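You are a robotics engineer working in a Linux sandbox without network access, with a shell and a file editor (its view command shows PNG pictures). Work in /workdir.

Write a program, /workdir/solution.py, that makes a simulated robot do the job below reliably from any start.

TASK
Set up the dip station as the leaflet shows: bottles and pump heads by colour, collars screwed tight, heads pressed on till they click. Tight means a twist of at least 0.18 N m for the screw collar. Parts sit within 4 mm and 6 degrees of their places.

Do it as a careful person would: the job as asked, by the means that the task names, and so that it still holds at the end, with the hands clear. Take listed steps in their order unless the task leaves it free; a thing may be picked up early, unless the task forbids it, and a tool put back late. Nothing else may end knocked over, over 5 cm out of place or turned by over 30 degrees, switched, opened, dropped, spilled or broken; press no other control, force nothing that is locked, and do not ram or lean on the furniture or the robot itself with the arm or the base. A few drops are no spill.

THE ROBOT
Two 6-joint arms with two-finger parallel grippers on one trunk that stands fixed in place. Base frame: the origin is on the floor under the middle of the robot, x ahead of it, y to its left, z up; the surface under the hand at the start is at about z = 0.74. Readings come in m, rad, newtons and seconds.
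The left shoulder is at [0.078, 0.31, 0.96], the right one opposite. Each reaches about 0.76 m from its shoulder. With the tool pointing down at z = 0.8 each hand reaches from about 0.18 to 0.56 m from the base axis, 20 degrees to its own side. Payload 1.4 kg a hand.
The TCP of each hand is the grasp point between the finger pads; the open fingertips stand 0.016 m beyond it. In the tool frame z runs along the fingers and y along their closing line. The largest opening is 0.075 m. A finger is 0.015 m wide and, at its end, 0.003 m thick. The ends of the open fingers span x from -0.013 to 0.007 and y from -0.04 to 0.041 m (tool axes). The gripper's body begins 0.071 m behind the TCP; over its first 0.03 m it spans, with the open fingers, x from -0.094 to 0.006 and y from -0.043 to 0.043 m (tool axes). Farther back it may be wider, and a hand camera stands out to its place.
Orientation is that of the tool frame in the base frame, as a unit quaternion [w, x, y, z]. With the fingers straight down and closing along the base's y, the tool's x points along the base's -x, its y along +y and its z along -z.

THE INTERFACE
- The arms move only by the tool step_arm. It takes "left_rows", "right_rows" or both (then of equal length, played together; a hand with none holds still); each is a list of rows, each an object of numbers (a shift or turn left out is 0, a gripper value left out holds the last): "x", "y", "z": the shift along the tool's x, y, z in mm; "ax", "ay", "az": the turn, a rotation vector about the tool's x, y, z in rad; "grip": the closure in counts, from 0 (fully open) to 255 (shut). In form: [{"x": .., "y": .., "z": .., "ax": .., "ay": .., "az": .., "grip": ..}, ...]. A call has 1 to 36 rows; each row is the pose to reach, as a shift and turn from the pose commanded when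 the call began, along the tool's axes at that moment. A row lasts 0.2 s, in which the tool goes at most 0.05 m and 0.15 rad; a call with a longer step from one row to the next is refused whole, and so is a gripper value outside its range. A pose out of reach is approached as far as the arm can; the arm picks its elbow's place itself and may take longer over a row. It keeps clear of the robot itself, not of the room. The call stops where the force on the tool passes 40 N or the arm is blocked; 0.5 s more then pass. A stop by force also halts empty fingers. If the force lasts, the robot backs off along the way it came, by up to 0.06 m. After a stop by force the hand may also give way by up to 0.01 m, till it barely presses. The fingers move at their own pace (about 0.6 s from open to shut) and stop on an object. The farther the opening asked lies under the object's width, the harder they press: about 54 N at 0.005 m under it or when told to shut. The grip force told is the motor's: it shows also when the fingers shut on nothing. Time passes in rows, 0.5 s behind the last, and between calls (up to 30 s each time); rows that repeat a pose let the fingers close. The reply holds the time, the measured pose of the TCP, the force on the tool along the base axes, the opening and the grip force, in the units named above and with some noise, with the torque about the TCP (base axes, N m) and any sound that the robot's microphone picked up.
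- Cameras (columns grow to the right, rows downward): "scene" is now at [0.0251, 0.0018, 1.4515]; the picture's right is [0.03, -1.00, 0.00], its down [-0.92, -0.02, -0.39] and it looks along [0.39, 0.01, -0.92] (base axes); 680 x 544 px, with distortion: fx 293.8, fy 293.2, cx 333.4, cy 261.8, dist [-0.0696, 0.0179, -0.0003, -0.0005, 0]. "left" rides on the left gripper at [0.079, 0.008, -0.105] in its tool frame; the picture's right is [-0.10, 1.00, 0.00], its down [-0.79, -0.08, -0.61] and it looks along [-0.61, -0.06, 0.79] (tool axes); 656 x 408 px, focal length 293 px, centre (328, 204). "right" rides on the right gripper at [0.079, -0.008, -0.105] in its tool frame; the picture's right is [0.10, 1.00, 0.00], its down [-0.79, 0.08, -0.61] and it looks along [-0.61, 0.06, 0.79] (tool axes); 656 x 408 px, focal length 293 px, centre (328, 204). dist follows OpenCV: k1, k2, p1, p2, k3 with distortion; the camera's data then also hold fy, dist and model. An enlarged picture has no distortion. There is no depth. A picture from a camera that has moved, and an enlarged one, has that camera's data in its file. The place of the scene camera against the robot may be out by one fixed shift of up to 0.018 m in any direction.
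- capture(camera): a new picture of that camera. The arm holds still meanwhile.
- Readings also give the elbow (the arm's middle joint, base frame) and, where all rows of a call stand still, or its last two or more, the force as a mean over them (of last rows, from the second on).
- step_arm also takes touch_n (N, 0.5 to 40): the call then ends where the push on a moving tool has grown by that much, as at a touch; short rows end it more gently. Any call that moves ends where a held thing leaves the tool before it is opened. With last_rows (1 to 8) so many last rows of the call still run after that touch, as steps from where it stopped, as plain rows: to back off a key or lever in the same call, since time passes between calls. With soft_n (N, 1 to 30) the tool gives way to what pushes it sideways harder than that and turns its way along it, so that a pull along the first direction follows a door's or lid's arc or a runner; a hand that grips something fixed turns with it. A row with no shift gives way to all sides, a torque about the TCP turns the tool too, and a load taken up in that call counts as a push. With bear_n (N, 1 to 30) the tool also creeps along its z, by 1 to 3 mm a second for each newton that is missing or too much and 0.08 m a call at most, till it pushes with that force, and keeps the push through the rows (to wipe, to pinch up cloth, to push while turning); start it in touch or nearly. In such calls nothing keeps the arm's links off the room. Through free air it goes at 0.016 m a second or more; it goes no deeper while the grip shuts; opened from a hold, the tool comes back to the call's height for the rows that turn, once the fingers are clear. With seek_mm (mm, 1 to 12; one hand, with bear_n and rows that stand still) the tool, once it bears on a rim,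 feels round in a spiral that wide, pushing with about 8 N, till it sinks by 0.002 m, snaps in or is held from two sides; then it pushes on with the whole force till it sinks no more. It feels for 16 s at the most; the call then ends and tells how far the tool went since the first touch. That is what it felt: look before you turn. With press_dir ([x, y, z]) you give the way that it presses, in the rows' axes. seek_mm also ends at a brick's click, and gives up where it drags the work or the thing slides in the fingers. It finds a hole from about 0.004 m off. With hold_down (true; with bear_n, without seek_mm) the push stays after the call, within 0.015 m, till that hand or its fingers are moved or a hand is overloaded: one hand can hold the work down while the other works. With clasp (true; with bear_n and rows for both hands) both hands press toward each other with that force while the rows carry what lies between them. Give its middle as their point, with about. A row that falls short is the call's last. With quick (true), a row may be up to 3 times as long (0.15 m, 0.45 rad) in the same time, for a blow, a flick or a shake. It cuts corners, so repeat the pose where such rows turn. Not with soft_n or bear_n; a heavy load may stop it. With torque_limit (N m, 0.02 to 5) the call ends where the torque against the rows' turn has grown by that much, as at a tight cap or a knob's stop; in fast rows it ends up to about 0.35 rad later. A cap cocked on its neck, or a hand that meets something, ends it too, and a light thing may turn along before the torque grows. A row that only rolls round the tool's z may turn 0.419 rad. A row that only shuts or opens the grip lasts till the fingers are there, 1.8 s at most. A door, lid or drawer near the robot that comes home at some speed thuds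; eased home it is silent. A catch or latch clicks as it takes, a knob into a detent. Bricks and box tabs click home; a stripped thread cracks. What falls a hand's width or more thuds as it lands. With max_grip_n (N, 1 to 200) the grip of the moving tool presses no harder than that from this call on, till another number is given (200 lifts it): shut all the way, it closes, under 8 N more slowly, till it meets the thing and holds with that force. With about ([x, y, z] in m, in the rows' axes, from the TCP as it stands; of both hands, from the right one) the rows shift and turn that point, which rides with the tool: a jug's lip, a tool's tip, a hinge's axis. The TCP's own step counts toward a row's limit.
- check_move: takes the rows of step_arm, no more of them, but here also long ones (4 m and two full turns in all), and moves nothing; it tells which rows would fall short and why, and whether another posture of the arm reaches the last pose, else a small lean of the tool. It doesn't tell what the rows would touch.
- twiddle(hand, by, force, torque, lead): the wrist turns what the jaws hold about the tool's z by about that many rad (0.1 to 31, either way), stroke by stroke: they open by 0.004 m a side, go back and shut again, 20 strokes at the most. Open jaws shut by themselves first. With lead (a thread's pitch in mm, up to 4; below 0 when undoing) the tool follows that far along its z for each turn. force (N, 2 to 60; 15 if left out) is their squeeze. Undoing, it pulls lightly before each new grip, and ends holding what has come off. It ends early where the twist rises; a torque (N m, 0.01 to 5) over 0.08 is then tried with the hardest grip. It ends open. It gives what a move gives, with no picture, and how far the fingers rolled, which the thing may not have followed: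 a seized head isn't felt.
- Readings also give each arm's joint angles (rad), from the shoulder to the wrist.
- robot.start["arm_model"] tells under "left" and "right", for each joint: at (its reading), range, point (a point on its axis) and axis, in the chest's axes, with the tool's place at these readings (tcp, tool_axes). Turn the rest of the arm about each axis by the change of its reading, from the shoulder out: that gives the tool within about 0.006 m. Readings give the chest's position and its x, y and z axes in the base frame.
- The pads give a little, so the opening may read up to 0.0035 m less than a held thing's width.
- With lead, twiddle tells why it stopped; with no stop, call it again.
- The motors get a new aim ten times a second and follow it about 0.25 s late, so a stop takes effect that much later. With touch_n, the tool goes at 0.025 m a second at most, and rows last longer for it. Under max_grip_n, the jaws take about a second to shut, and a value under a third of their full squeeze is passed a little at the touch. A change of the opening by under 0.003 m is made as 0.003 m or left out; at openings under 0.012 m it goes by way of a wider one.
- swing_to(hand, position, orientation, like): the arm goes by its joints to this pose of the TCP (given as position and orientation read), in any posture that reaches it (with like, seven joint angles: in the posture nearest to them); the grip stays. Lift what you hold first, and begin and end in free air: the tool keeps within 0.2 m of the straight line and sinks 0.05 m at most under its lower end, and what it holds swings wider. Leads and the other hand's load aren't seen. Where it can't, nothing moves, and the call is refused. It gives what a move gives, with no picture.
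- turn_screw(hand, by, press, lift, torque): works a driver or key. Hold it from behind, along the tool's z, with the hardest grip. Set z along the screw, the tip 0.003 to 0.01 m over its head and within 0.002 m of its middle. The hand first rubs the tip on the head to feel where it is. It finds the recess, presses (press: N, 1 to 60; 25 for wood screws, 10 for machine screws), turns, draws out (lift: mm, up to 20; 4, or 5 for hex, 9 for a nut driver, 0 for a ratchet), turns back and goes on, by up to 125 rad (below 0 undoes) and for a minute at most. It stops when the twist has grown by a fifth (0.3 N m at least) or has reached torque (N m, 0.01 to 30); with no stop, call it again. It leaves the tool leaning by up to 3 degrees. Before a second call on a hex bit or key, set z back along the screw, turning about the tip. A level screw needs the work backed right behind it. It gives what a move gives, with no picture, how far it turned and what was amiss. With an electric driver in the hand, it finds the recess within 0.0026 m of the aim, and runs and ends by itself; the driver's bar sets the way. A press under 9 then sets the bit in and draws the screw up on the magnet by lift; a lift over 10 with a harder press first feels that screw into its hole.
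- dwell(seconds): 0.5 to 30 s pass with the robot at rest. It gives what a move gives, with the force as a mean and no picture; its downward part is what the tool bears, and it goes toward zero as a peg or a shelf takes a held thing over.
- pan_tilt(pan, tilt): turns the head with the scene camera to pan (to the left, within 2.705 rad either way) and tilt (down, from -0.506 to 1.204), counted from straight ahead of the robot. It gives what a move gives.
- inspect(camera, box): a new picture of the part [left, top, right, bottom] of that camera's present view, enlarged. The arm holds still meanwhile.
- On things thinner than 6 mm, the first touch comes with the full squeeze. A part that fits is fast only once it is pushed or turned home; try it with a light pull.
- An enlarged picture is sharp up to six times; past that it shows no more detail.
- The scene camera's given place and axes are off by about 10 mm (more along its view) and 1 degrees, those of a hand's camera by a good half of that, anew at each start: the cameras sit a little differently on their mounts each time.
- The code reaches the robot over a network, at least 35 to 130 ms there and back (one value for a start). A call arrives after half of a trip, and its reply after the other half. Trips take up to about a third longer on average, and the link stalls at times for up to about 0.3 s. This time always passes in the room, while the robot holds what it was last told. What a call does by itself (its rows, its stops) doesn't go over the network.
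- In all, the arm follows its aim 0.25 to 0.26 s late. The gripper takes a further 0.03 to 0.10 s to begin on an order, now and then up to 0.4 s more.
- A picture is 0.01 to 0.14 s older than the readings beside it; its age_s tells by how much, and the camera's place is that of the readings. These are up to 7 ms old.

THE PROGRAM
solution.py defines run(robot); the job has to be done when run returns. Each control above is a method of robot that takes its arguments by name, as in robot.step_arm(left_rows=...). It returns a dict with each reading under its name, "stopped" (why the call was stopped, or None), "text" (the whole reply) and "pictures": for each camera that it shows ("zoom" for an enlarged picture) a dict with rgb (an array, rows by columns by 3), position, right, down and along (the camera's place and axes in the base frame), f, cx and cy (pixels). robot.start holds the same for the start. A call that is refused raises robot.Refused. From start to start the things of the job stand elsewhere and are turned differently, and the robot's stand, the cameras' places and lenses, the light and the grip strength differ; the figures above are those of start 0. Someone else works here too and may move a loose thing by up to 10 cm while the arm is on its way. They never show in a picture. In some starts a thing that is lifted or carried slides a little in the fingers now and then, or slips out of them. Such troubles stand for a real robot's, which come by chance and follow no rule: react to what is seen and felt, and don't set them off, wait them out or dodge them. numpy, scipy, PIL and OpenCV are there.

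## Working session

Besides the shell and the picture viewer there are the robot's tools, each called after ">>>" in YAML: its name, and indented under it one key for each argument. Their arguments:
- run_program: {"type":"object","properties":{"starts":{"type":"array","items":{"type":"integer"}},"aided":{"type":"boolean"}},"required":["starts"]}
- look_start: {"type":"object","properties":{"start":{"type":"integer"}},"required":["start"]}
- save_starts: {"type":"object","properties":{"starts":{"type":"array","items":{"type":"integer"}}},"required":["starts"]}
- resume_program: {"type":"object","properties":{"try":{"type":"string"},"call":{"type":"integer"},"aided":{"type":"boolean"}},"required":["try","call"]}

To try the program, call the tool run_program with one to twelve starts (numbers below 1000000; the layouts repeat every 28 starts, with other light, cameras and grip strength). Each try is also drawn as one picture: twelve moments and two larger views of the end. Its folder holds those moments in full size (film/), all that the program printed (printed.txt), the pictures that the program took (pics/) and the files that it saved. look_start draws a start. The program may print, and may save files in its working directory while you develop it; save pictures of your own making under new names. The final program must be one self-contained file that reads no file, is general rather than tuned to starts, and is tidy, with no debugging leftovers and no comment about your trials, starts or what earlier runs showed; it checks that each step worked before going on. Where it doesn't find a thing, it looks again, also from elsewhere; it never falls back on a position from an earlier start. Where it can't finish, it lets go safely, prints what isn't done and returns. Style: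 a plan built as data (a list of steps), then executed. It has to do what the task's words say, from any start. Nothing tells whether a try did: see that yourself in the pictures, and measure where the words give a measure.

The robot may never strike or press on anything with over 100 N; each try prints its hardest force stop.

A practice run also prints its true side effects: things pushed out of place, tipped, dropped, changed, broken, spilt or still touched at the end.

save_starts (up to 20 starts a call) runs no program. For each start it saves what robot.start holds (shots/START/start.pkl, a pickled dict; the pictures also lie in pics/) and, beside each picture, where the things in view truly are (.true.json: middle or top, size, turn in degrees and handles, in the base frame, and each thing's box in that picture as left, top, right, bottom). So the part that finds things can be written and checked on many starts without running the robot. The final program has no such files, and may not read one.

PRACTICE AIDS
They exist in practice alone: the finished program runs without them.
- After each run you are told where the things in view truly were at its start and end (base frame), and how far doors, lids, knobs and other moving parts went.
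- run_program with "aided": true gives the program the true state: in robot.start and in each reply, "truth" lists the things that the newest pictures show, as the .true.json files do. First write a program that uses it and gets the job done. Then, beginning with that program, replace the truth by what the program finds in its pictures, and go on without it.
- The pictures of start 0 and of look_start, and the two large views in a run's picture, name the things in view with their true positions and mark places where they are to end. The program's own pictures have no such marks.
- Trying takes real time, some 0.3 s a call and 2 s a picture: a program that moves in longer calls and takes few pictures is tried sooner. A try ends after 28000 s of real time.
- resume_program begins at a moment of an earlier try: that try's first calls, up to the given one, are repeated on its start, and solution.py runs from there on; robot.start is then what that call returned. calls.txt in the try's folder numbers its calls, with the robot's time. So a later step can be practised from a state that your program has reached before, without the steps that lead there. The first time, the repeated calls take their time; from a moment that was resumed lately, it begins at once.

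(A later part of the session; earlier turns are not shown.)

```bash
cd /workdir && cat src/c_models.py src/d_vision.py
```

```text
# ---------------------------------------------------------------- the things of the job (mm, origin at the foot)

COLOURS = ('red', 'yellow', 'green')
POCKET_Y = (85, 0, -85)
RACK_Y = (60, 0, -60)
PLATE_TOP, POCKET_TOP, RECESS_X, RECESS_TOP = 4.8, 45, -67.9, 13.7
NECK_TOP, FLANGE, BARREL_TOP, STEM_TOP, RACK_TOP = 122, 110, 132, 152, 120


def station_solids(labels):
    solids = [box((-104.5, 35.5), (-134.7, 134.7), (0, PLATE_TOP), 'black'),
              box((-46.7, -22.9), (-156.8, 156.8), (0, 3), 'black'),
              *walls((RECESS_X - 29.4, RECESS_X + 29.4), (-114.4, 114.4), (PLATE_TOP, RECESS_TOP), 3.8, 'black')]
    for y, colour in zip(POCKET_Y, labels):
        solids += walls((-30.5, 30.5), (y - 30.5, y + 30.5), (PLATE_TOP, POCKET_TOP), 6, 'black')
        solids.append(box((-30.7, -29.5), (y - 26.1, y + 26.1), (25.2, 43.4), colour))
    return solids


def bottle_solids(colour):
    return [rounded_box((-24, 24), (-24, 24), (0, 101.8), 5.2, colour),
            lathe([(13.4, 101.8), (13.4, NECK_TOP)], colour), lathe([(9.25, 121), (9.25, 122.05)], 'hole'),
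            box((-24.2, 24.2), (-18.2, 18.2), (49.4, 90), 'white'), box((-18.2, 18.2), (-24.2, 24.2), (49.4, 90), 'white')]


def head_solids(colour):
    """The spout points along -x."""
    return [lathe([(12.9, 0), (12.9, 20.5)], colour), lathe([(14.4, 20.3), (15, 21.2), (15, 23.2), (14.4, 24)], colour),
            box((-47.8, 0), (-3.7, 3.7), (15.1, 20.4), colour), box((-47.8, -41.3), (-3.5, 3.5), (10.2, 15.1), colour)]


RACK = [box((-35, 35), (-100, 100), (0, 3.9), 'wood'), box((-21.7, 21.7), (-99.8, 99.8), (111.8, 119.6), 'wood'),
        *(box((-21.7, 21.7), (side * 90.2, side * 99.8), (3.9, 119.6), 'wood') for side in (-1, 1))]
PUMP = [lathe([(3, 0), (3, 69.3)], 'white', 12), lathe([(3, 69.3), (7.9, 79.5), (7.9, FLANGE)], 'white'),
        lathe([(13, FLANGE), (13, 111.8)], 'white'), lathe([(6.9, 111.8), (6.9, BARREL_TOP)], 'white'),
        lathe([(4.45, BARREL_TOP), (4.45, STEM_TOP - .2)], 'white', 16)]
COLLAR = [lathe([(18.9, 0), (18.9, 18)], 'white'), lathe([(7.5, 17), (7.5, 18.05)], 'hole')]
PAN = [rounded_box((-25, 25), (-110, 110), (0, 23.5), 6, 'steel', bevel=False)]
PALM = [box((-94, 2), (-43, 43), (-101, -70), 'finger', mute=True)]

# period: the turn after which a thing looks the same; it is pinched at a height, across a width, from some headings,
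# with its axis through this point of the tool.
Kind = namedtuple('Kind', 'period height width headings point')
TIP, ALL_ROUND = np.array([-3, 0, 9]) * MM, np.arange(0, 360, 15)
KINDS = {'station': Kind(360, 0, 0, (), TIP), 'rack': Kind(180, 0, 0, (), TIP),
         'pan': Kind(180, 21 * MM, 50 * MM, (90, 270), TIP),
         'bottle': Kind(90, 78 * MM, 48 * MM, (0, 90, 180, 270), np.array([-4, 0, 1]) * MM),
         'pump': Kind(15, 125.5 * MM, 13.8 * MM, ALL_ROUND, TIP),
         'collar': Kind(15, 12.5 * MM, 37.6 * MM, ALL_ROUND, TIP),
         'head': Kind(360, 15 * MM, 28 * MM, ALL_ROUND[np.abs(wrap(ALL_ROUND, 180)) <= 45], TIP)}


def finger_solids(side, with_bar):
    """One finger in tool axes, its pad at y = 0; side is the sign of y in which it opens."""
    knee = [(6.5, .5, -12.7), (6.5, 6.9, -12.7), (-29.2, .5, -12.7), (-29.2, 4.5, -12.7)]
    tip = [(5.9, .5, 14), (5.9, 2.8, 14), (-5.9, .5, 16), (-5.9, 1.8, 16), (3, .5, 16), (3, 1.8, 16),
           (-11.9, .5, 9.8), (-11.9, 2.5, 9.8)]
    root = [(6.5, 3.5, -51.2), (6.5, 22.8, -51.2), (-58.8, 2.3, -51.2), (-58.8, 12.5, -51.2),
            (6.5, 3.5, -60), (6.5, 23, -60), (-65.6, 2.3, -60), (-65.6, 14.5, -60)]
    return [*(Solid(np.array(points) * [1, side, 1], 'finger') for points in (tip + knee, knee + root)),
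            box((-70, 7.5), (-36 * side * with_bar, 24 * side), (-76 if with_bar else -63, -58), 'finger', mute=True)]


# Each paint's range of redness, blueness and brightness against the grey fingers, and how sharply that range ends.
SHADES = {'table': ((-.24, .1, 3.9), (-.12, .24, 5.5), (.04, .04, .2)),
          'black': ((-.09, -.05, 2.3), (.03, .1, 4.5), (.04, .04, .2)),
          'finger': ((-.07, -.05, 2.5), (.04, .08, 4.6), (.04, .04, .2)),
          'red': ((.6, -.45, 3), (2, .3, 5.2), (.2, .2, .2)),
          'yellow': ((.12, -2.8, 3), (.5, -.75, 5.3), (.08, .2, .2)),
          'green': ((-1.4, -1, 3), (-.4, -.2, 5.1), (.12, .1, .2)),
          'white': ((-.06, -.13, 4.3), (.07, .05, 5.8), (.04, .04, .2)),
          'steel': ((-.2, -.2, 3.5), (.08, .2, 5.8), (.04, .04, .2)),
          'wood': ((.13, -.55, 3.6), (.35, -.22, 5.2), (.06, .08, .2))}
SHADE_LOW, SHADE_HIGH, SHADE_SLACK = (
    np.array([SHADES.get(paint, ((-9,) * 3, (9,) * 3, (1,) * 3))[k] for paint in PAINTS], float) for k in range(3))
FINGER_BRIGHTNESS = 4.25


# ---------------------------------------------------------------- pictures

class Picture:
    """A camera picture that rides on a frame whose axes are right, down and along."""

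    def __init__(self, data, frame, gripper, tint):
        self.frame, self.gripper, self.tint = frame, gripper, tint
        self.f, self.centre = data['f'], np.array([data['cx'], data['cy']]) - 0.5
        self.raw = np.asarray(data['rgb'])
        self.size = np.array(self.raw.shape[1::-1])
        self.rgb = cv2.GaussianBlur(self.raw.astype(np.float32), (0, 0), 0.8)
        self.slopes = [cv2.Scharr(self.rgb, cv2.CV_32F, *d, scale=1 / 32) for d in ((1, 0), (0, 1))]

    def project(self, points):
        local = apply(inverse(self.frame.world), points)
        return local[..., :2] * self.f / np.maximum(local[..., 2:], 1e-3) + self.centre, local[..., 2]

    def rays(self, pixels):
        local = np.hstack([(pixels - self.centre) / self.f, np.ones((len(pixels), 1))])
        return unit(local) @ self.frame.world[:3, :3].T

    def inside(self, pixels, margin=2):
        return np.all((pixels >= margin) & (pixels <= self.size - 1 - margin), -1)

    def shows(self, points):
        pixels, depth = self.project(points)
        return np.any(self.inside(pixels, -30) & (depth > 0))

    def covered(self, frames):
        """A mask of the pixels that these frames' solids cover."""
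        mask = np.zeros(self.raw.shape[:2], np.uint8)
        for frame in frames:
            for solid in frame.solids:
                pixels, depth = self.project(apply(frame.world, solid.points))
                if np.sum(depth > 0.005) > 2:
                    cv2.fillConvexPoly(mask, cv2.convexHull(pixels[depth > 0.005].round().astype(np.int32)), 1)
        return mask


def sample(image, pixels):
    pixels = np.asarray(pixels, np.float32)
    flat = pixels.reshape(-1, 2)
    rows = -(-len(flat) // 1024)
    padded = np.resize(flat, (rows, 1024, 2))
    values = cv2.remap(image, padded, None, cv2.INTER_LINEAR, borderMode=cv2.BORDER_REPLICATE)
    return values.reshape(rows * 1024, -1)[:len(flat)].reshape(*pixels.shape[:-1], -1)


def shade(rgb):
    """Redness, blueness and brightness, all as logarithms."""
    r, g, b = np.moveaxis(np.log(rgb + 10.), -1, 0)
    return np.stack([r - g, b - g, (r + g + b) / 3], -1)


def likeness(shades, paint):
    """How well each shade suits its paint, from 0 to 1."""
    off = np.maximum(np.maximum(SHADE_LOW[paint] - shades, shades - SHADE_HIGH[paint]), 0) / SHADE_SLACK[paint]
    return np.exp(-0.5 * np.sum(off ** 2, -1))


def outline(picture, frames, wanted, spacing=4.):
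    """Points on the wanted frames' visible edges, with their picture normals and the paint on both sides."""
    eye = picture.frame.position
    frames = frames + picture.gripper
    found = [(np.zeros((0, 3)), np.zeros((0, 2)), np.zeros(0, int), np.zeros(0, int))]
    for i, frame in enumerate(frames):
        pieces = [j for j, solid in enumerate(frame.solids) if not solid.mute]
        if frame not in wanted or not pieces:
            continue
        world = frame.world
        edges = np.vstack([frame.solids[j].edges for j in pieces])
        piece = np.concatenate([np.full(len(frame.solids[j].edges), j) for j in pieces])
        sight = apply(inverse(world), eye) - edges[:, :3]
        left, right = np.sum(edges[:, 6:9] * sight, 1) > 0, np.sum(edges[:, 9:] * sight, 1) > 0
        sharp = np.sum(edges[:, 6:9] * edges[:, 9:], 1) < np.cos(40 * DEG)
        keep = (left != right) | (sharp & left & right)
        a, b, piece = apply(world, edges[keep, :3]), apply(world, edges[keep, 3:6]), piece[keep]
        (pa, da), (pb, db) = picture.project(a), picture.project(b)
        length = np.where((da > 0.015) & (db > 0.015), np.minimum(norm(pb - pa), 900), 0)
        total = np.cumsum(length)
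        marks = np.arange(spacing / 2, total[-1] if len(total) else 0, spacing)
        k = np.searchsorted(total, marks)
        share = np.clip((marks - total[k]) / np.maximum(length[k], 1e-9) + 1, 0, 1)
        tangent = unit(pb - pa)[k]
        found.append((a[k] + (b - a)[k] * share[:, None], tangent[:, ::-1] * [1, -1], np.full(len(k), i), piece[k]))
    points, normals, owner, piece = (np.concatenate(part) for part in zip(*found))
    pixels, _ = picture.project(points)
    keep = picture.inside(pixels, 3)
    points, normals, owner, piece, pixels = points[keep], normals[keep], owner[keep], piece[keep], pixels[keep]
    if not len(points):
        return None
    rays = picture.rays(np.vstack([pixels + side * normals for side in (-0.7, 0.7, -3, 3)]))
    distance, normal, paint, hit_owner, hit_piece = (
        v.reshape(4, len(points), *v.shape[1:]) for v in cast(frames, eye, rays))
    own = (hit_owner[:2] == owner) & (hit_piece[:2] == piece)
    reach = norm(points - eye)
    step = 1.5 * MM + 5 * reach / picture.f
    unhidden = np.all(own | (distance[:2] > reach - step), 0)
    differs = (paint[0] != paint[1]) | (np.sum(normal[0] * normal[1], 1) < 0.8) | \
        (np.abs(np.minimum(distance[0], 9) - np.minimum(distance[1], 9)) > 3 * step)
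    finger = PAINTS.index('finger')
    own_paint = np.where(own[0], paint[0], paint[1])
    clear = np.where(own_paint == finger, paint[0] != paint[1], ~np.any((paint == finger) & (distance < reach - 8 * MM), 0))
    keep = own.any(0) & unhidden & differs & clear
    sides = np.where(paint[:2] == paint[2:], paint[:2], 0).T
    return dict(points=points[keep], pixels=pixels[keep], normals=normals[keep], sides=sides[keep],
                owner=np.array(frames)[owner[keep]], piece=piece[keep], plain=(paint[0] == paint[1])[keep]) \
        if keep.any() else None


def edge_candidates(picture, edge, reach, count=4):
    """For each outline point, the likeliest real edges along its normal: offsets in pixels and weights."""
    offsets = np.arange(-reach - 3, reach + 4.)
    normals = edge['normals'][:, None]
    tangents = normals[..., ::-1] * [1, -1]
    line = edge['pixels'][:, None] + offsets[:, None] * normals
    lines = np.stack([line + k * tangents for k in (-1.3, 0, 1.3)])
    gx, gy, rgb = (sample(image, lines).mean(0) for image in (*picture.slopes, picture.rgb))
    across = norm(gx * normals[..., :1] + gy * normals[..., 1:])
    along = norm(gx * tangents[..., :1] + gy * tangents[..., 1:])
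    before, here, after = across[:, 2:-4], across[:, 3:-3], across[:, 4:-2]
    shades = shade(rgb) - picture.tint
    suits = likeness(shades[:, 1:-5], edge['sides'][:, :1]) * likeness(shades[:, 5:-1], edge['sides'][:, 1:])
    suits = np.maximum(suits, likeness(shades[:, :-6], edge['sides'][:, :1]) * likeness(shades[:, 6:], edge['sides'][:, 1:]))
    floor = (1.2 + 0.02 * rgb[:, 3:-3].mean(-1)) * np.where(edge['plain'], 1, 1.8)[:, None]
    weight = here ** 2 / (here ** 2 + floor ** 2) * (here ** 2 / (here ** 2 + along[:, 3:-3] ** 2 + 1e-6)) ** 6
    weight *= (0.03 + 0.97 * suits) * ((here >= before) & (here > after)) * picture.inside(line[:, 3:-3])
    fine = offsets[3:-3] + 0.5 * (before - after) / np.minimum(before - 2 * here + after, -1e-6)
    best = np.argsort(-weight, 1)[:, :count]
    weight = np.take_along_axis(weight, best, 1)
    return np.where(weight > 0, np.take_along_axis(fine, best, 1), 0), weight


def edge_jacobian(picture, edge, free):
    """How far each outline point moves along its normal when the free frames are nudged."""
    axes = picture.frame.world[:3, :3]
    local = apply(inverse(picture.frame.world), edge['points'])
    flat = edge['normals'] * picture.f / local[:, 2:]
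    pull = np.c_[flat, -np.sum(flat * local[:, :2], 1) / local[:, 2]] @ axes.T
    jacobian = np.zeros((len(pull), 6 * len(free)))
    for k, frame in enumerate(free):
        carried = np.zeros(len(pull))
        for owner in set(edge['owner']):
            carried[edge['owner'] == owner] = frame in owner.chain()
        carried -= frame in picture.frame.chain()
        jacobian[:, 6 * k:6 * k + 6] = carried[:, None] * np.c_[pull, np.cross(edge['points'] - frame.position, pull)]
    return jacobian


def spread(shift, angle):
    """Square root of a pose's covariance, from mm and degrees (one number or one for each axis)."""
    return np.diag(np.r_[np.ones(3) * shift * MM, np.ones(3) * angle * DEG])


class Fit:
    """Moves the free frames, within the root of their covariance, till the wanted edges lie on those in the pictures."""

    NOISE = 0.9
    STRAY = 0.15

    def __init__(self, pictures, frames, wanted, free, root):
        self.pictures, self.frames, self.wanted, self.free, self.root = pictures, frames, wanted, free, root
        self.first = [frame.local for frame in free]
        self.turns = [np.eye(3) if f.parent is None else f.parent.world[:3, :3] for f in free]
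        self.state = np.zeros(len(root))
        self.random = np.random.default_rng(0)
        if not self.measure(3):
            return
        reach = int(min(3 * np.percentile(norm(self.jacobian), 80), 50))
        for width in [w for w in (reach, reach // 2, reach // 4) if w > 4] + [4, 3]:
            if not self.measure(width):
                break
            step = self.explore(width) if width > 4 else np.zeros_like(self.state)
            self.move(self.settle(step, (2., 1.4, 1., 1., .8, .8) if width > 3 else (.8,) * 4))

    def measure(self, width):
        parts = []
        for picture in self.pictures:
            edge = outline(picture, self.frames, self.wanted)
            if edge:
                parts.append((edge_jacobian(picture, edge, self.free) @ self.root,
                              *edge_candidates(picture, edge, width), edge['owner']))
        self.owner, self.agreement, self.covariance = [], np.zeros(0), np.eye(len(self.state))
        if parts:
            self.jacobian, self.offsets, self.weights, self.owner = (np.concatenate(part) for part in zip(*parts))
        return bool(parts)

    def explore(self, width):
        """The best of many random steps, drawn ever more narrowly."""
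        pick = self.random.permutation(len(self.offsets))[:500]
        jacobian, grid = self.jacobian[pick], np.arange(-width - 6, width + 6.5, 0.5)
        size = len(self.state)
        normal = jacobian.T @ jacobian / len(pick)
        best = np.zeros((1, size))
        for blur, scatter, count in ((max(width / 6, 1.5), width * .7, 2500), (max(width / 10, 1.3), width / 4, 1500),
                                     (1.2, width / 9, 1000)):
            table = np.log(self.STRAY + np.max(self.weights[pick, :, None] * np.exp(
                -0.5 * ((grid - self.offsets[pick, :, None]) / blur) ** 2), 1))
            root = np.linalg.cholesky(np.linalg.inv(np.eye(size) * (width / scatter) ** 2 / 3 + normal / scatter ** 2))
            steps = np.vstack([best, best[self.random.integers(len(best), size=count)] +
                               self.random.normal(size=(count, size)) @ root.T])
            cells = np.clip(((steps @ jacobian.T - grid[0]) * 2 + .5).astype(int), 0, len(grid) - 1)
            score = table[np.arange(len(pick)), cells].sum(1) * 0.4 - 0.5 * np.sum((steps + self.state) ** 2, 1)
            best = steps[np.argsort(-score)[:12]]
        settled = [self.settle(step, (2., 1.4, 1., 1.)) for step in [*best[:6], np.zeros(size)]]
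        return max(settled, key=self.merit)

    def merit(self, step):
        misses = self.offsets - (self.jacobian @ step)[:, None]
        match = np.max(self.weights * np.exp(-0.5 * misses ** 2), 1)
        return 0.4 * np.log(self.STRAY + match).sum() - 0.5 * np.sum((step + self.state) ** 2)

    def settle(self, step, blurs):
        for blur in blurs:
            near = self.weights * np.exp(-0.5 * ((self.offsets - (self.jacobian @ step)[:, None]) / blur) ** 2)
            share = near / (near.sum(1, keepdims=True) + self.STRAY) / max(self.NOISE, blur) ** 2
            normal = (self.jacobian.T * share.sum(1)) @ self.jacobian + np.eye(len(step))
            step = np.linalg.solve(normal, self.jacobian.T @ np.sum(share * self.offsets, 1) - self.state)
        self.covariance = np.linalg.inv(normal)
        self.agreement = np.max((self.weights > 0.15) * (np.abs(self.offsets - (self.jacobian @ step)[:, None]) < 1.3), 1)
        return step

    def move(self, step):
        self.state = self.state + step
        changes = (self.root @ self.state).reshape(-1, 6)
        for frame, first, axes, change in zip(self.free, self.first, self.turns, changes):
            frame.local = nudged(first, np.r_[axes.T @ change[:3], axes.T @ change[3:]])

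    def undo(self):
        for frame, first in zip(self.free, self.first):
            frame.local = first

    def support(self, frame=None):
        """The share of the outline (of one frame, or of all) that was found, and how many points that is."""
        found = self.agreement[[frame in (None, owner) for owner in self.owner]]
        return found.sum() / max(len(found), 1), int(found.sum())

    def weakest(self):
        """The share of the outline that was found, counted for the level shift of the last frame that it backs least."""
        if not len(self.owner):
            return 0.
        pull = np.linalg.solve(self.root.T, self.jacobian.T)[-6:-4] * MM
        found, whole = (pull * self.agreement) @ pull.T, pull @ pull.T
        return np.linalg.eigvals(np.linalg.solve(whole + 1e-3 * np.eye(2), found)).real.min()


def paint_match(picture, frames, thing):
    """How well the colours suit a thing where it should show, how well the table beside it, and how much of it shows."""
    pixels, depth = picture.project(apply(thing.world, thing.skin))
    low, high = pixels[depth > 0.005].min(0, initial=1e4), pixels[depth > 0.005].max(0, initial=-1e4)
    grid = np.random.default_rng(0).random((900, 2)) * (high - low + 16) + low - 8
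    eye, rays = picture.frame.position, picture.rays(grid)
    whole = np.sum(cast([thing], eye, rays)[3] == 0)
    _, _, paint, owner, _ = cast([thing] + [f for f in frames + picture.gripper if f is not thing], eye, rays)
    shades = shade(sample(picture.rgb, grid)) - picture.tint
    suits, table = likeness(shades, paint), likeness(shades, PAINTS.index('table'))
    shows, beside = (owner == 0) & picture.inside(grid), (paint == PAINTS.index('table')) & picture.inside(grid)
    if not shows.any():
        return 0., 0., 0.
    return min(suits[shows].mean(), 2 * (1 - table[shows].mean())), table[beside].sum() / (beside.sum() + 5), shows.sum() / whole


def paint_marks(picture, solids, place):
    """Points on a thing at this place with the paint that shows there, and points just beside it with paint -1."""
    model, eye = Frame('', solids, place), picture.frame.position
    corners = apply(place, np.vstack([solid.points for solid in solids]))
    sight = unit(corners.mean(0) - eye)
    right = unit(np.cross(sight, UP + 0.01))
    across = np.array([right, np.cross(sight, right)])
    flat = (corners - corners.mean(0)) @ across.T
    step = np.sqrt(np.prod(np.ptp(flat, axis=0)) / 160)
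    grid = np.stack(np.meshgrid(*(np.arange(low - 2.5 * step, high + 2.5 * step, step)
                                  for low, high in zip(flat.min(0), flat.max(0)))), -1)
    rays = unit(corners.mean(0) + grid.reshape(-1, 2) @ across - eye)
    distance, _, paint, owner, _ = cast([model], eye, rays)
    gap, nearest = distance_transform_edt((owner < 0).reshape(grid.shape[:2]), return_indices=True)
    distance = distance[np.ravel_multi_index(nearest, grid.shape[:2]).ravel()]
    keep = np.where(owner < 0, np.abs(gap.ravel() - 2) < 0.5, paint != PAINTS.index('hole'))
    return (eye + rays * distance[:, None] - place[:3, 3])[keep], np.where(owner < 0, -1, paint)[keep]


def scan(picture, solids, rests, known, centre, span, count=3):
    """The likeliest poses, by colour, of a thing that lies in one of these rests within a span round a centre."""
    cell, level, border = 4 * MM, 8 * MM, 64
    shades = shade(picture.rgb) - picture.tint
    open_view = 1 - picture.covered(known + picture.gripper)
    table = likeness(shades, PAINTS.index('table'))
    contrast = {paint: likeness(shades, paint) - table for paint in {s.paint for s in solids if s.paint in TELLING}}
    contrast[-1] = -np.max(list(contrast.values()), 0)
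    contrast = {paint: (image * open_view).astype(np.float32) for paint, image in contrast.items()}
    sx, sy = (np.asarray(span) / cell).astype(int)
    cells = np.stack(np.meshgrid(np.arange(-sx - border, sx + border + 1), np.arange(-sy - border, sy + border + 1),
                                 [0], indexing='ij'), -1)[:, :, 0] * cell + centre
    layers, scores = {}, []
    for rest in rests:
        marks, paints = paint_marks(picture, solids, shifted(rest, centre))
        score = np.zeros((2 * sx + 1, 2 * sy + 1), np.float32)
        for mark, paint in zip(marks + rest[:3, 3], paints):
            if paint in contrast:
                key = paint, round(mark[2] / level)
                if key not in layers:
                    pixels, depth = picture.project(cells + UP * key[1] * level)
                    layers[key] = sample(contrast[paint], pixels)[..., 0] * picture.inside(pixels) * (depth > 0)
                i, j = np.clip(np.round(mark[:2] / cell).astype(int) + border, 0, 2 * border)
                weight = 0.3 / np.sum(paints < 0) if paint < 0 else 0.7 / np.sum(paints >= 0)
                score += weight * layers[key][i:i + 2 * sx + 1, j:j + 2 * sy + 1]
        scores.append(score)
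    scores, found = np.array(scores), []
    for _ in range(count):
        k, i, j = np.unravel_index(scores.argmax(), scores.shape)
        if scores[k, i, j] < 0.25:
            break
        found.append(shifted(rests[k], cells[i + border, j + border]))
        scores[k, max(i - 5, 0):i + 6, max(j - 5, 0):j + 6] = 0
    return found
```

```bash
cd /workdir && cat src/e_arm.py src/f_scene.py
```

```text
# ---------------------------------------------------------------- arms

JOINTS = [0, 1, 3, 4, 5, 6]
FRICTION = np.array([1.2, 5.5, 1.5, 11, 10, 7.5]) * 1e-3
FULL_OPENING = 75 * MM


class Trouble(Exception):
    """A step didn't work; it may be tried again."""


class Linkage:
    """An arm as the robot describes it: a turning base, three parallel joints, a wrist swing and a roll."""

    def __init__(self, model, chest):
        points = apply(chest, np.array(model['point'])[JOINTS])
        axes = unit(np.array(model['axis'])[JOINTS]) @ chest[:3, :3].T
        tool = chest @ pose(model['tcp'], Rotation.from_matrix(np.array(model['tool_axes']).T).as_matrix())
        wrist = points[4] + axes[4] * ((points[5] - points[4]) @ axes[4])
        self.base = np.r_[points[0, :2], points[1, 2]]
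        self.lengths = norm(np.diff([self.base, *points[1:4], wrist], axis=0))
        self.wrist = apply(inverse(tool), wrist)
        start = self.angles(tool[None])[0]
        senses = np.sign(np.sum(axes * [difference(p, tool)[3:] for p in self.reach(start + 0.1 * np.eye(6))[0]], 1))
        self.limits = np.sort(start + senses * (np.array(model['range']).T - model['at'])[:, JOINTS], 0)

    def reach(self, angles):
        """Tool poses for rows of joint angles, and the places of shoulder, elbow, wrist pitch and wrist."""
        slopes = np.c_[np.full(len(angles), np.pi / 2), np.cumsum(angles[:, 1:4], 1)]
        out = np.c_[np.cos(angles[:, 0]), np.sin(angles[:, 0]), np.zeros(len(angles))]
        links = np.sin(slopes)[..., None] * out[:, None] + np.cos(slopes)[..., None] * UP
        joints = self.base + np.cumsum(links * self.lengths[:, None], 1)
        poses = np.tile(np.eye(4), (len(angles), 1, 1))
        poses[:, :3, :3] = Rotation.from_euler('ZYX', np.c_[angles[:, 0], slopes[:, 3], angles[:, 4]]).as_matrix() @ \
            turn(angles[:, 5:] * UP)
        poses[:, :3, 3] = joints[:, 3] - poses[:, :3, :3] @ self.wrist
        return poses, joints

    def angles(self, poses):
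        """Joint angles for tool poses; the elbow is straight for those out of reach."""
        inset, upper, lower, last = self.lengths
        wrist = poses[:, :3, 3] + poses[:, :3, :3] @ self.wrist - self.base
        heading = np.arctan2(wrist[:, 1], wrist[:, 0])
        axes = turn(-heading[:, None] * UP) @ poses[:, :3, :3]
        slope = np.arctan2(axes[:, 0, 2], axes[:, 2, 2]) % (2 * np.pi)
        out, up = norm(wrist[:, :2]) - inset - last * np.sin(slope), wrist[:, 2] - last * np.cos(slope)
        bend = np.arccos(np.clip((out ** 2 + up ** 2 - upper ** 2 - lower ** 2) / (2 * upper * lower), -1, 1))
        shoulder = np.arctan2(out, up) - np.arctan2(lower * np.sin(bend), upper + lower * np.cos(bend))
        return np.c_[heading, shoulder, bend, slope - shoulder - bend, -np.arcsin(np.clip(axes[:, 1, 2], -1, 1)),
                     np.arctan2(axes[:, 1, 0], axes[:, 1, 1])]

    def room(self, angles):
        """How far each posture is from a joint's limit or a straight elbow, in rad."""
        limit = np.minimum(angles - self.limits[0], self.limits[1] - angles).min(1)
        return np.minimum(limit, np.minimum((angles[:, 2] - 0.2) / 2, 1.3 - np.abs(angles[:, 4])))

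    def sag(self, angles, calibration):
        """What the joints truly stand beyond their readings: an offset, and a give under the arm's weight."""
        poses, joints = self.reach(angles)
        out = poses[:, None, :3, 3] - joints
        side = np.c_[-np.sin(angles[:, 0]), np.cos(angles[:, 0]), np.zeros(len(angles))]
        axes = np.stack([side, side, side, unit(np.cross(side, joints[:, 3] - joints[:, 2]))], 1)
        return calibration[:6] - np.pad(np.cross(axes, out)[..., 2] * calibration[6:10], ((0, 0), (1, 1)))

    def true_poses(self, angles, calibration):
        base, tool = self.misplacement(calibration)
        return base @ self.reach(angles + self.sag(angles, calibration))[0] @ tool

    def read_angles(self, poses, calibration):
        """The joint readings at which the tool truly stands at these poses."""
        base, tool = self.misplacement(calibration)
        angles = self.angles(inverse(base) @ poses @ inverse(tool))
        readings = angles - self.sag(angles - calibration[:6], calibration)
        readings[angles[:, 2] == 0, 2] = 0
        return readings

    def misplacement(self, calibration):
        return nudged(pose(self.base), calibration[10:16]) @ pose(-self.base), nudged(np.eye(4), calibration[16:])

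    def sensitivity(self, angles, calibration):
        """How the true pose changes with each number of the calibration."""
        here = self.true_poses(angles[None], calibration)[0]
        return np.array([difference(self.true_poses(angles[None], calibration + step)[0], here)
                         for step in np.eye(len(calibration)) * 1e-5]).T / 1e-5

    def calibration_spread(self):
        """Joint offsets, gives, and misplacements of base and tool; the base makes up for the offsets near the robot."""
        root = block_diag(np.diag([.7, 1, 1, 3.5, 2.5, 3]) * DEG, np.eye(4) * 0.025, spread((5, 5, 8), .5), spread(1, .25))
        home = self.angles(pose(self.base + [.26, 0, .05], tool_axes(0, 0))[None])[0]
        root[10:13, :10] = -self.sensitivity(home, np.zeros(len(root)))[:3, :10] @ root[:10, :10]
        return root


class Belief:
    """The joint covariance of all that is estimated, in named blocks."""

    def __init__(self):
        self.blocks, self.covariance = {}, np.zeros((0, 0))

    def loosen(self, key, root, keep=1.):
        """Scales what is known about a block by keep, and adds doubt."""
        if key not in self.blocks:
            self.blocks[key] = slice(len(self.covariance), len(self.covariance) + len(root))
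            self.covariance = np.pad(self.covariance, (0, len(root)))
        block = self.blocks[key]
        self.covariance[block] *= keep
        self.covariance[:, block] *= keep
        self.covariance[block, block] += root @ root.T

    def rows(self, parts):
        """A pose's change as a linear map of the whole state, from its map of each block."""
        out = np.zeros((6, len(self.covariance)))
        for key, part in parts.items():
            out[:, self.blocks[key]] = part
        return out


class Hand:
    """One arm: where its tool truly is, and how to move it there."""

    SLACK = spread(0.9, 0.15)

    def __init__(self, robot, side, belief, hands):
        self.robot, self.side, self.belief, self.hands = robot, side, belief, hands
        start = robot.start
        self.sign = 1 if side == 'left' else -1
        self.linkage = Linkage(start['arm_model'][side], pose(start['chest position'], np.array(start['chest axes']).T))
        self.frame = Frame(side, PALM)
        self.fingers = [Frame('finger', finger_solids(s, s == self.sign), parent=self.frame) for s in (1, -1)]
        self.told_mount = inverse(self.told_pose(start)) @ camera_pose(start['pictures'][side])
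        self.camera = Frame('camera', local=self.told_mount, parent=self.frame)
        self.tint, self.held = np.zeros(3), None
        root = self.linkage.calibration_spread()
        self.calibration, self.slack = np.zeros(len(root)), np.zeros(6)
        belief.loosen(self, root)
        belief.loosen(self.frame, self.SLACK)
        self.angles = self.aim = self.linkage.angles(self.told_pose(start)[None])[0]
        self.read(start)

    @property
    def pose(self):
        return self.frame.local

    def told_pose(self, reply):
        w, x, y, z = reply[self.side + '_orientation']
        return pose(reply[self.side + '_position'], Rotation.from_quat([x, y, z, w]).as_matrix())

    def locate(self, told):
        angles = self.linkage.angles(told[None])[0]
        keep = np.exp(-np.abs(angles - self.angles).max() / 0.25)
        self.belief.loosen(self.frame, self.SLACK * np.sqrt(1 - keep ** 2), keep)
        self.angles, self.slack = angles, self.slack * keep
        self.frame.local = nudged(self.linkage.true_poses(angles[None], self.calibration)[0], self.slack)

    def read(self, reply):
        self.locate(self.told_pose(reply))
        self.opening = reply[self.side + '_opening']
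        self.force = np.array(reply.get(self.side + '_mean force', reply[self.side + '_force']), float)
        self.torque = np.array(reply[self.side + '_torque'], float)
        for finger, side in zip(self.fingers, (1, -1)):
            finger.local = pose([0, side * self.opening / 2, 0])

    def dependence(self):
        return {self: self.linkage.sensitivity(self.angles, self.calibration), self.frame: np.eye(6)}

    def correct(self, change):
        """Takes in a change of what is believed; what the calibration doesn't explain of it counts as slack."""
        self.frame.local = nudged(self.pose, self.belief.rows(self.dependence()) @ change)
        self.calibration = self.calibration + change[self.belief.blocks[self]]
        self.slack = difference(self.pose, self.linkage.true_poses(self.angles[None], self.calibration)[0])

    def call(self, name, **arguments):
        try:
            reply = getattr(self.robot, name)(**arguments)
        except self.robot.Refused as refusal:
            raise Trouble(f'the robot refused a call: {refusal}') from None
        for hand in self.hands:
            if hand.side + '_orientation' in reply:
                hand.read(reply)
        return reply

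    def picture(self, zoom=None):
        """A new picture; round a point to zoom on, it is enlarged till a pixel there is under half a millimetre."""
        if zoom is None:
            data = self.call('capture', camera=self.side)['pictures'][self.side]
        else:
            lens = self.robot.start['pictures'][self.side]
            size, point = np.array(lens['rgb'].shape[1::-1]), apply(inverse(self.camera.world), zoom)
            half = size / 2 * np.clip(0.45 * MM * lens['f'] / point[2], 0.2, 1)
            middle = np.clip(point[:2] / point[2] * lens['f'] + [lens['cx'], lens['cy']], half, size - half)
            data = self.call('inspect', camera=self.side, box=[int(v) for v in (*middle - half, *middle + half)])['pictures']['zoom']
        self.locate(camera_pose(data) @ inverse(self.told_mount))
        fingers = [Frame('finger', f.solids, f.local, self.frame) for f in self.fingers]
        return Picture(data, self.camera, [self.frame] + fingers, self.tint)

    def postures(self, poses):
        return self.linkage.read_angles(np.asarray(poses), self.calibration)

    def follow(self, path, opening=None, pressing=False, rest=1, **options):
        """Plays true tool poses, leading each joint by its friction. With pressing, the present push is kept."""
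        lag = self.aim - self.angles
        lead = np.clip(lag / FRICTION, -1, 1)
        push = lag - lead * FRICTION if pressing else 0
        self.aim = self.angles + lead * FRICTION + push
        aims, last = [], self.angles
        for angles in self.postures([nudged(p, -self.slack) for p in path]):
            lead, last = np.clip(lead + (angles - last) / 0.003, -1, 1), angles
            aims.append(angles + lead * FRICTION + push)
        return self.play(aims + aims[-1:] * rest, opening, **options)

    def play(self, aims, opening=None, **options):
        """Plays joint aims as rows, until a call is stopped."""
        for first in range(0, len(aims), 36):
            start, *poses = self.linkage.reach(np.array([self.aim, *aims[first:first + 36]]))[0]
            steps = [difference(inverse(start) @ p, np.eye(4)) * [1e3, 1e3, 1e3, 1, 1, 1] for p in poses]
            rows = [dict(zip(('x', 'y', 'z', 'ax', 'ay', 'az'), map(float, step))) for step in steps]
            if opening is not None:
                rows[0]['grip'] = int(np.clip(255 * (1 - opening / FULL_OPENING), 0, 255))
            if 'bear_n' in options:
                options['press_dir'] = [float(v) for v in -start[2, :3]]
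            reply = self.call('step_arm', **{self.side + '_rows': rows}, **options)
            self.aim = self.angles if reply['stopped'] else aims[first + len(rows) - 1]
            if reply['stopped']:
                break
        return reply

    def still(self, rows=1, opening=None, **options):
        return self.play([self.aim] * rows, opening, **options)

    def move(self, goal, step=0.02, **options):
        return self.follow(between(self.pose, goal, step), **options)

    def settle(self, goal, tolerance=0.8 * MM, tries=5):
        """Brings the tool, or the foot of what it holds, onto a goal close by. Returns the miss that is left."""
        point = self.held.local if self.held else np.eye(4)
        for attempt in range(tries + 1):
            miss = difference(goal @ point, self.pose @ point)
            if attempt == tries or norm(miss * [1, 1, .5, .06, .06, .06]) < tolerance:
                return miss
            self.move(goal, rest=0)


def camera_pose(data):
    return pose(data['position'], Rotation.from_matrix(np.array([data['right'], data['down'], data['along']]).T).as_matrix())


def between(a, b, step, long_way=False):
    """Poses on the straight way from a to b, b included; the turn about the upright is made apart from the rest."""
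    spin = yaw_of(b[:3, :3] @ a[:3, :3].T)
    lean = turn_vector(turn(-UP * spin) @ b[:3, :3] @ a[:3, :3].T)
    spin -= long_way * np.sign(spin) * 2 * np.pi
    count = int(max(norm(b[:3, 3] - a[:3, 3]), 0.3 * (abs(spin) + norm(lean))) / step) + 1
    shares = np.arange(1, count + 1)[:, None] / count
    poses = np.tile(np.eye(4), (count, 1, 1))
    poses[:, :3, 3] = a[:3, 3] + shares * (b[:3, 3] - a[:3, 3])
    poses[:, :3, :3] = turn(shares * spin * UP) @ turn(shares * lean) @ a[:3, :3]
    return poses


# ---------------------------------------------------------------- the scene

TABLE = 0.74
SHAPE_ERROR = spread(0.12, 0.08)

Sighting = namedtuple('Sighting', 'change certainty share count weakest match ground shown missing')


class Thing(Frame):
    def __init__(self, kind, solids, colour=None):
        super().__init__(f'{colour} {kind}' if colour else kind, solids)
        self.kind, self.colour, self.found, self.seated = KINDS[kind], colour, False, False
        self.skin = skin(solids, 9 * MM)

    @property
    def loose(self):
        """Whether it lies on the table, free to be moved."""
        return len(self.kind.headings) > 0 and not self.seated and not self.parent and \
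            apply(self.world, self.skin)[:, 2].min() < TABLE + 3 * MM

    def doubt(self, shift, rise, tilt, spin):
        """A spread in mm and degrees; a round thing's spin can't be seen, and is left alone."""
        return spread((shift, shift, rise), (tilt, tilt, spin if self.kind.period > 30 else 0))

    def on_table(self, shift, spin):
        return self.doubt(shift, 0.1, 0.03, spin)

    def rests(self):
        """The ways it may stand on the table, as finely turned as its length asks."""
        period = self.kind.period
        if not len(self.kind.headings):
            return [upright((0, 0, 0), yaw * DEG) for yaw in range(-20, 21, 5)]
        step = max(10 * MM / norm(self.skin[:, :2]).max() / DEG, 5)
        return [upright((0, 0, 0), yaw * DEG) for yaw in np.linspace(0, period, int(period / step) + 1, endpoint=False)]


class Scene:
    """What is known of the things and the arms, and how pictures add to it."""

    def __init__(self, robot):
        self.belief, self.hands = Belief(), []
        self.hands += [Hand(robot, side, self.belief, self.hands) for side in ('left', 'right')]
        self.table = Frame('table', [box((200, 720), (-500, 500), (-20, 0), 'table', mute=True),
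                                     box((-500, 1500), (-1000, 1000), (-200, -.1), 'any', mute=True)], pose(UP * TABLE))
        self.station, self.rack = Thing('station', station_solids(['any'] * 3)), Thing('rack', RACK)
        self.pan = Thing('pan', PAN)
        self.bottles = {colour: Thing('bottle', bottle_solids(colour), colour) for colour in COLOURS}
        self.heads = {colour: Thing('head', head_solids(colour), colour) for colour in COLOURS}
        self.pumps, self.collars = [Thing('pump', PUMP) for _ in range(3)], [Thing('collar', COLLAR) for _ in range(3)]
        self.things = [self.station, self.rack, *self.bottles.values(), self.pan, *self.collars, *self.heads.values(),
                       *self.pumps]
        self.label_votes = np.zeros((3, 3))

    def known(self, *but):
        return [thing for thing in self.things if thing.found and thing not in but]

    def place(self, thing, place, doubt):
        """Sets what is believed of a thing's place anew."""
        thing.parent, thing.local, thing.found = None, place, True
        self.belief.loosen(thing, doubt, keep=0)

    def calibrate_camera(self, hand):
        """Finds how the camera sits on the gripper, and its tint, from the fingers at three openings."""
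        pictures = []
        for opening in (25 * MM, 50 * MM, FULL_OPENING):
            hand.still(3, opening)
            pictures.append(hand.picture())
        seen = pictures[-1]
        inner = cv2.erode(seen.covered(seen.gripper[1:]), np.ones((41, 41))) > 0
        hand.tint[:] = (np.median(shade(seen.rgb[inner]), 0) - UP * FINGER_BRIGHTNESS) * [1, 1, .5]
        fingers = [finger for picture in pictures for finger in picture.gripper[1:]]
        fit = Fit(pictures, [], fingers, [hand.camera], spread(7, .45))
        if fit.support()[0] < 0.4:
            fit.undo()
            raise Trouble(f"the {hand.side} camera doesn't show its fingers as expected")

    def sight(self, pictures, wanted):
        """What the pictures tell, by the wanted things' edges, of all that is believed. Changes nothing."""
        cameras = [picture.frame.parent for picture in pictures]
        hands = [hand for hand in self.hands if hand.frame in cameras or hand.held in wanted]
        rows = np.vstack([self.belief.rows(hand.dependence()) for hand in hands] + [
            self.belief.rows({thing: np.kron(np.eye(2), thing.parent.world[:3, :3] if thing.parent else np.eye(3))})
            for thing in wanted])
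        shared = rows @ self.belief.covariance
        root = np.linalg.cholesky(shared @ rows.T + np.kron(np.eye(len(rows) // 6), SHAPE_ERROR ** 2))
        frames = [self.table] + self.known() + [part for hand in self.hands if hand.frame not in cameras
                                                for part in (hand.frame, *hand.fingers)]
        fit = Fit(pictures, frames, wanted, [hand.frame for hand in hands] + wanted, root)
        colours = max(paint_match(picture, frames, wanted[0]) for picture in pictures)
        fit.undo()
        gain = np.linalg.solve(root, shared).T
        missing = [thing for thing in wanted if fit.support(thing)[0] < 0.35 and list(fit.owner).count(thing) > 15]
        return Sighting(gain @ fit.state, gain @ (np.eye(len(root)) - fit.covariance) @ gain.T, *fit.support(),
                        fit.weakest(), *colours, missing)

    def accept(self, sighting):
        self.belief.covariance -= sighting.certainty
        for thing in self.known():
            thing.local = nudged(thing.local, sighting.change[self.belief.blocks[thing]])
        for hand in self.hands:
            hand.correct(sighting.change)

    def look(self, hand, focus=None, zoom=None):
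        """Takes a picture, enlarged round a point if one is given, and sharpens by it all but the focus."""
        pictures = [hand.picture(zoom)]
        landmarks = [thing for thing in self.known(focus) if any(p.shows(apply(thing.world, thing.skin)) for p in pictures)]
        if landmarks:
            sighting = self.sight(pictures, landmarks)
            if sighting.share > 0.45 and sighting.count > 50:
                self.accept(sighting)
                for thing in sighting.missing:
                    if thing.loose and zoom is None:
                        self.find_again(pictures[0], thing)
        return pictures

    def confirm(self, pictures, thing):
        """True if a thing shows about where it is believed to be; its place is then sharpened."""
        sighting = self.sight(pictures, [thing])
        good = sighting.share > 0.45 and sighting.count >= 12 and sighting.match > 0.6
        if good:
            self.accept(sighting)
        return good

    def find_again(self, picture, thing):
        """Searches round the place of a thing that doesn't show there. It keeps that place if it isn't found."""
        before = thing.world
        if self.find(picture, thing, before[:2, 3], (0.12, 0.12)):
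            return True
        self.place(thing, before, thing.on_table(1.5, 1.5))
        return False

    def find(self, picture, thing, centre=(0.48, 0), span=(0.25, 0.54)):
        """Searches a picture for a thing on the table."""
        thing.found, trials = False, []
        for place in scan(picture, thing.solids, thing.rests(), self.known(), np.r_[centre, TABLE], span):
            self.place(thing, place, thing.on_table(9, 8))
            sighting = self.sight([picture], [thing])
            there = nudged(place, sighting.change[self.belief.blocks[thing]])
            if sighting.share > 0.55 and sighting.weakest > 0.35 and sighting.count >= 15 and sighting.match > 0.7 and \
                    sighting.ground > 0.5 and sighting.shown > (0.8 if thing is self.pan else 0.55) and gaps(self.known(thing), apply(there, thing.skin)).min() > -3 * MM:
                trials.append((sighting.share * sighting.match * np.sqrt(sighting.shown), place, sighting))
        thing.found = bool(trials)
        if trials:
            _, thing.local, sighting = max(trials, key=lambda trial: trial[0])
            self.accept(sighting)
        return thing.found

    def read_labels(self, picture):
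        """Adds up how well each pocket's label suits each colour."""
        if not self.station.found:
            return
        eye, frames = picture.frame.position, [self.station] + self.known(self.station) + picture.gripper
        for votes, y in zip(self.label_votes, POCKET_Y):
            points = apply(self.station.world, np.array([(-30.7, y + dy, z) for dy in range(-22, 23, 4) for z in (28, 40)]) * MM)
            pixels, depth = picture.project(points)
            shows = (cast(frames, eye, unit(points - eye))[0] > norm(points - eye) - 2 * MM) & picture.inside(pixels) & (depth > 0)
            shades = shade(sample(picture.rgb, pixels)) - picture.tint
            votes += [likeness(shades, PAINTS.index(colour)) @ shows for colour in COLOURS]

    def labels(self):
        """The colours of the pockets from left to right, or None while they aren't clear."""
        order = max(permutations(range(3)), key=lambda order: self.label_votes[range(3), order].sum())
        votes = self.label_votes[range(3), order]
        return [COLOURS[k] for k in order] if np.all(votes > 5 + 0.6 * self.label_votes.sum(1)) else None
```

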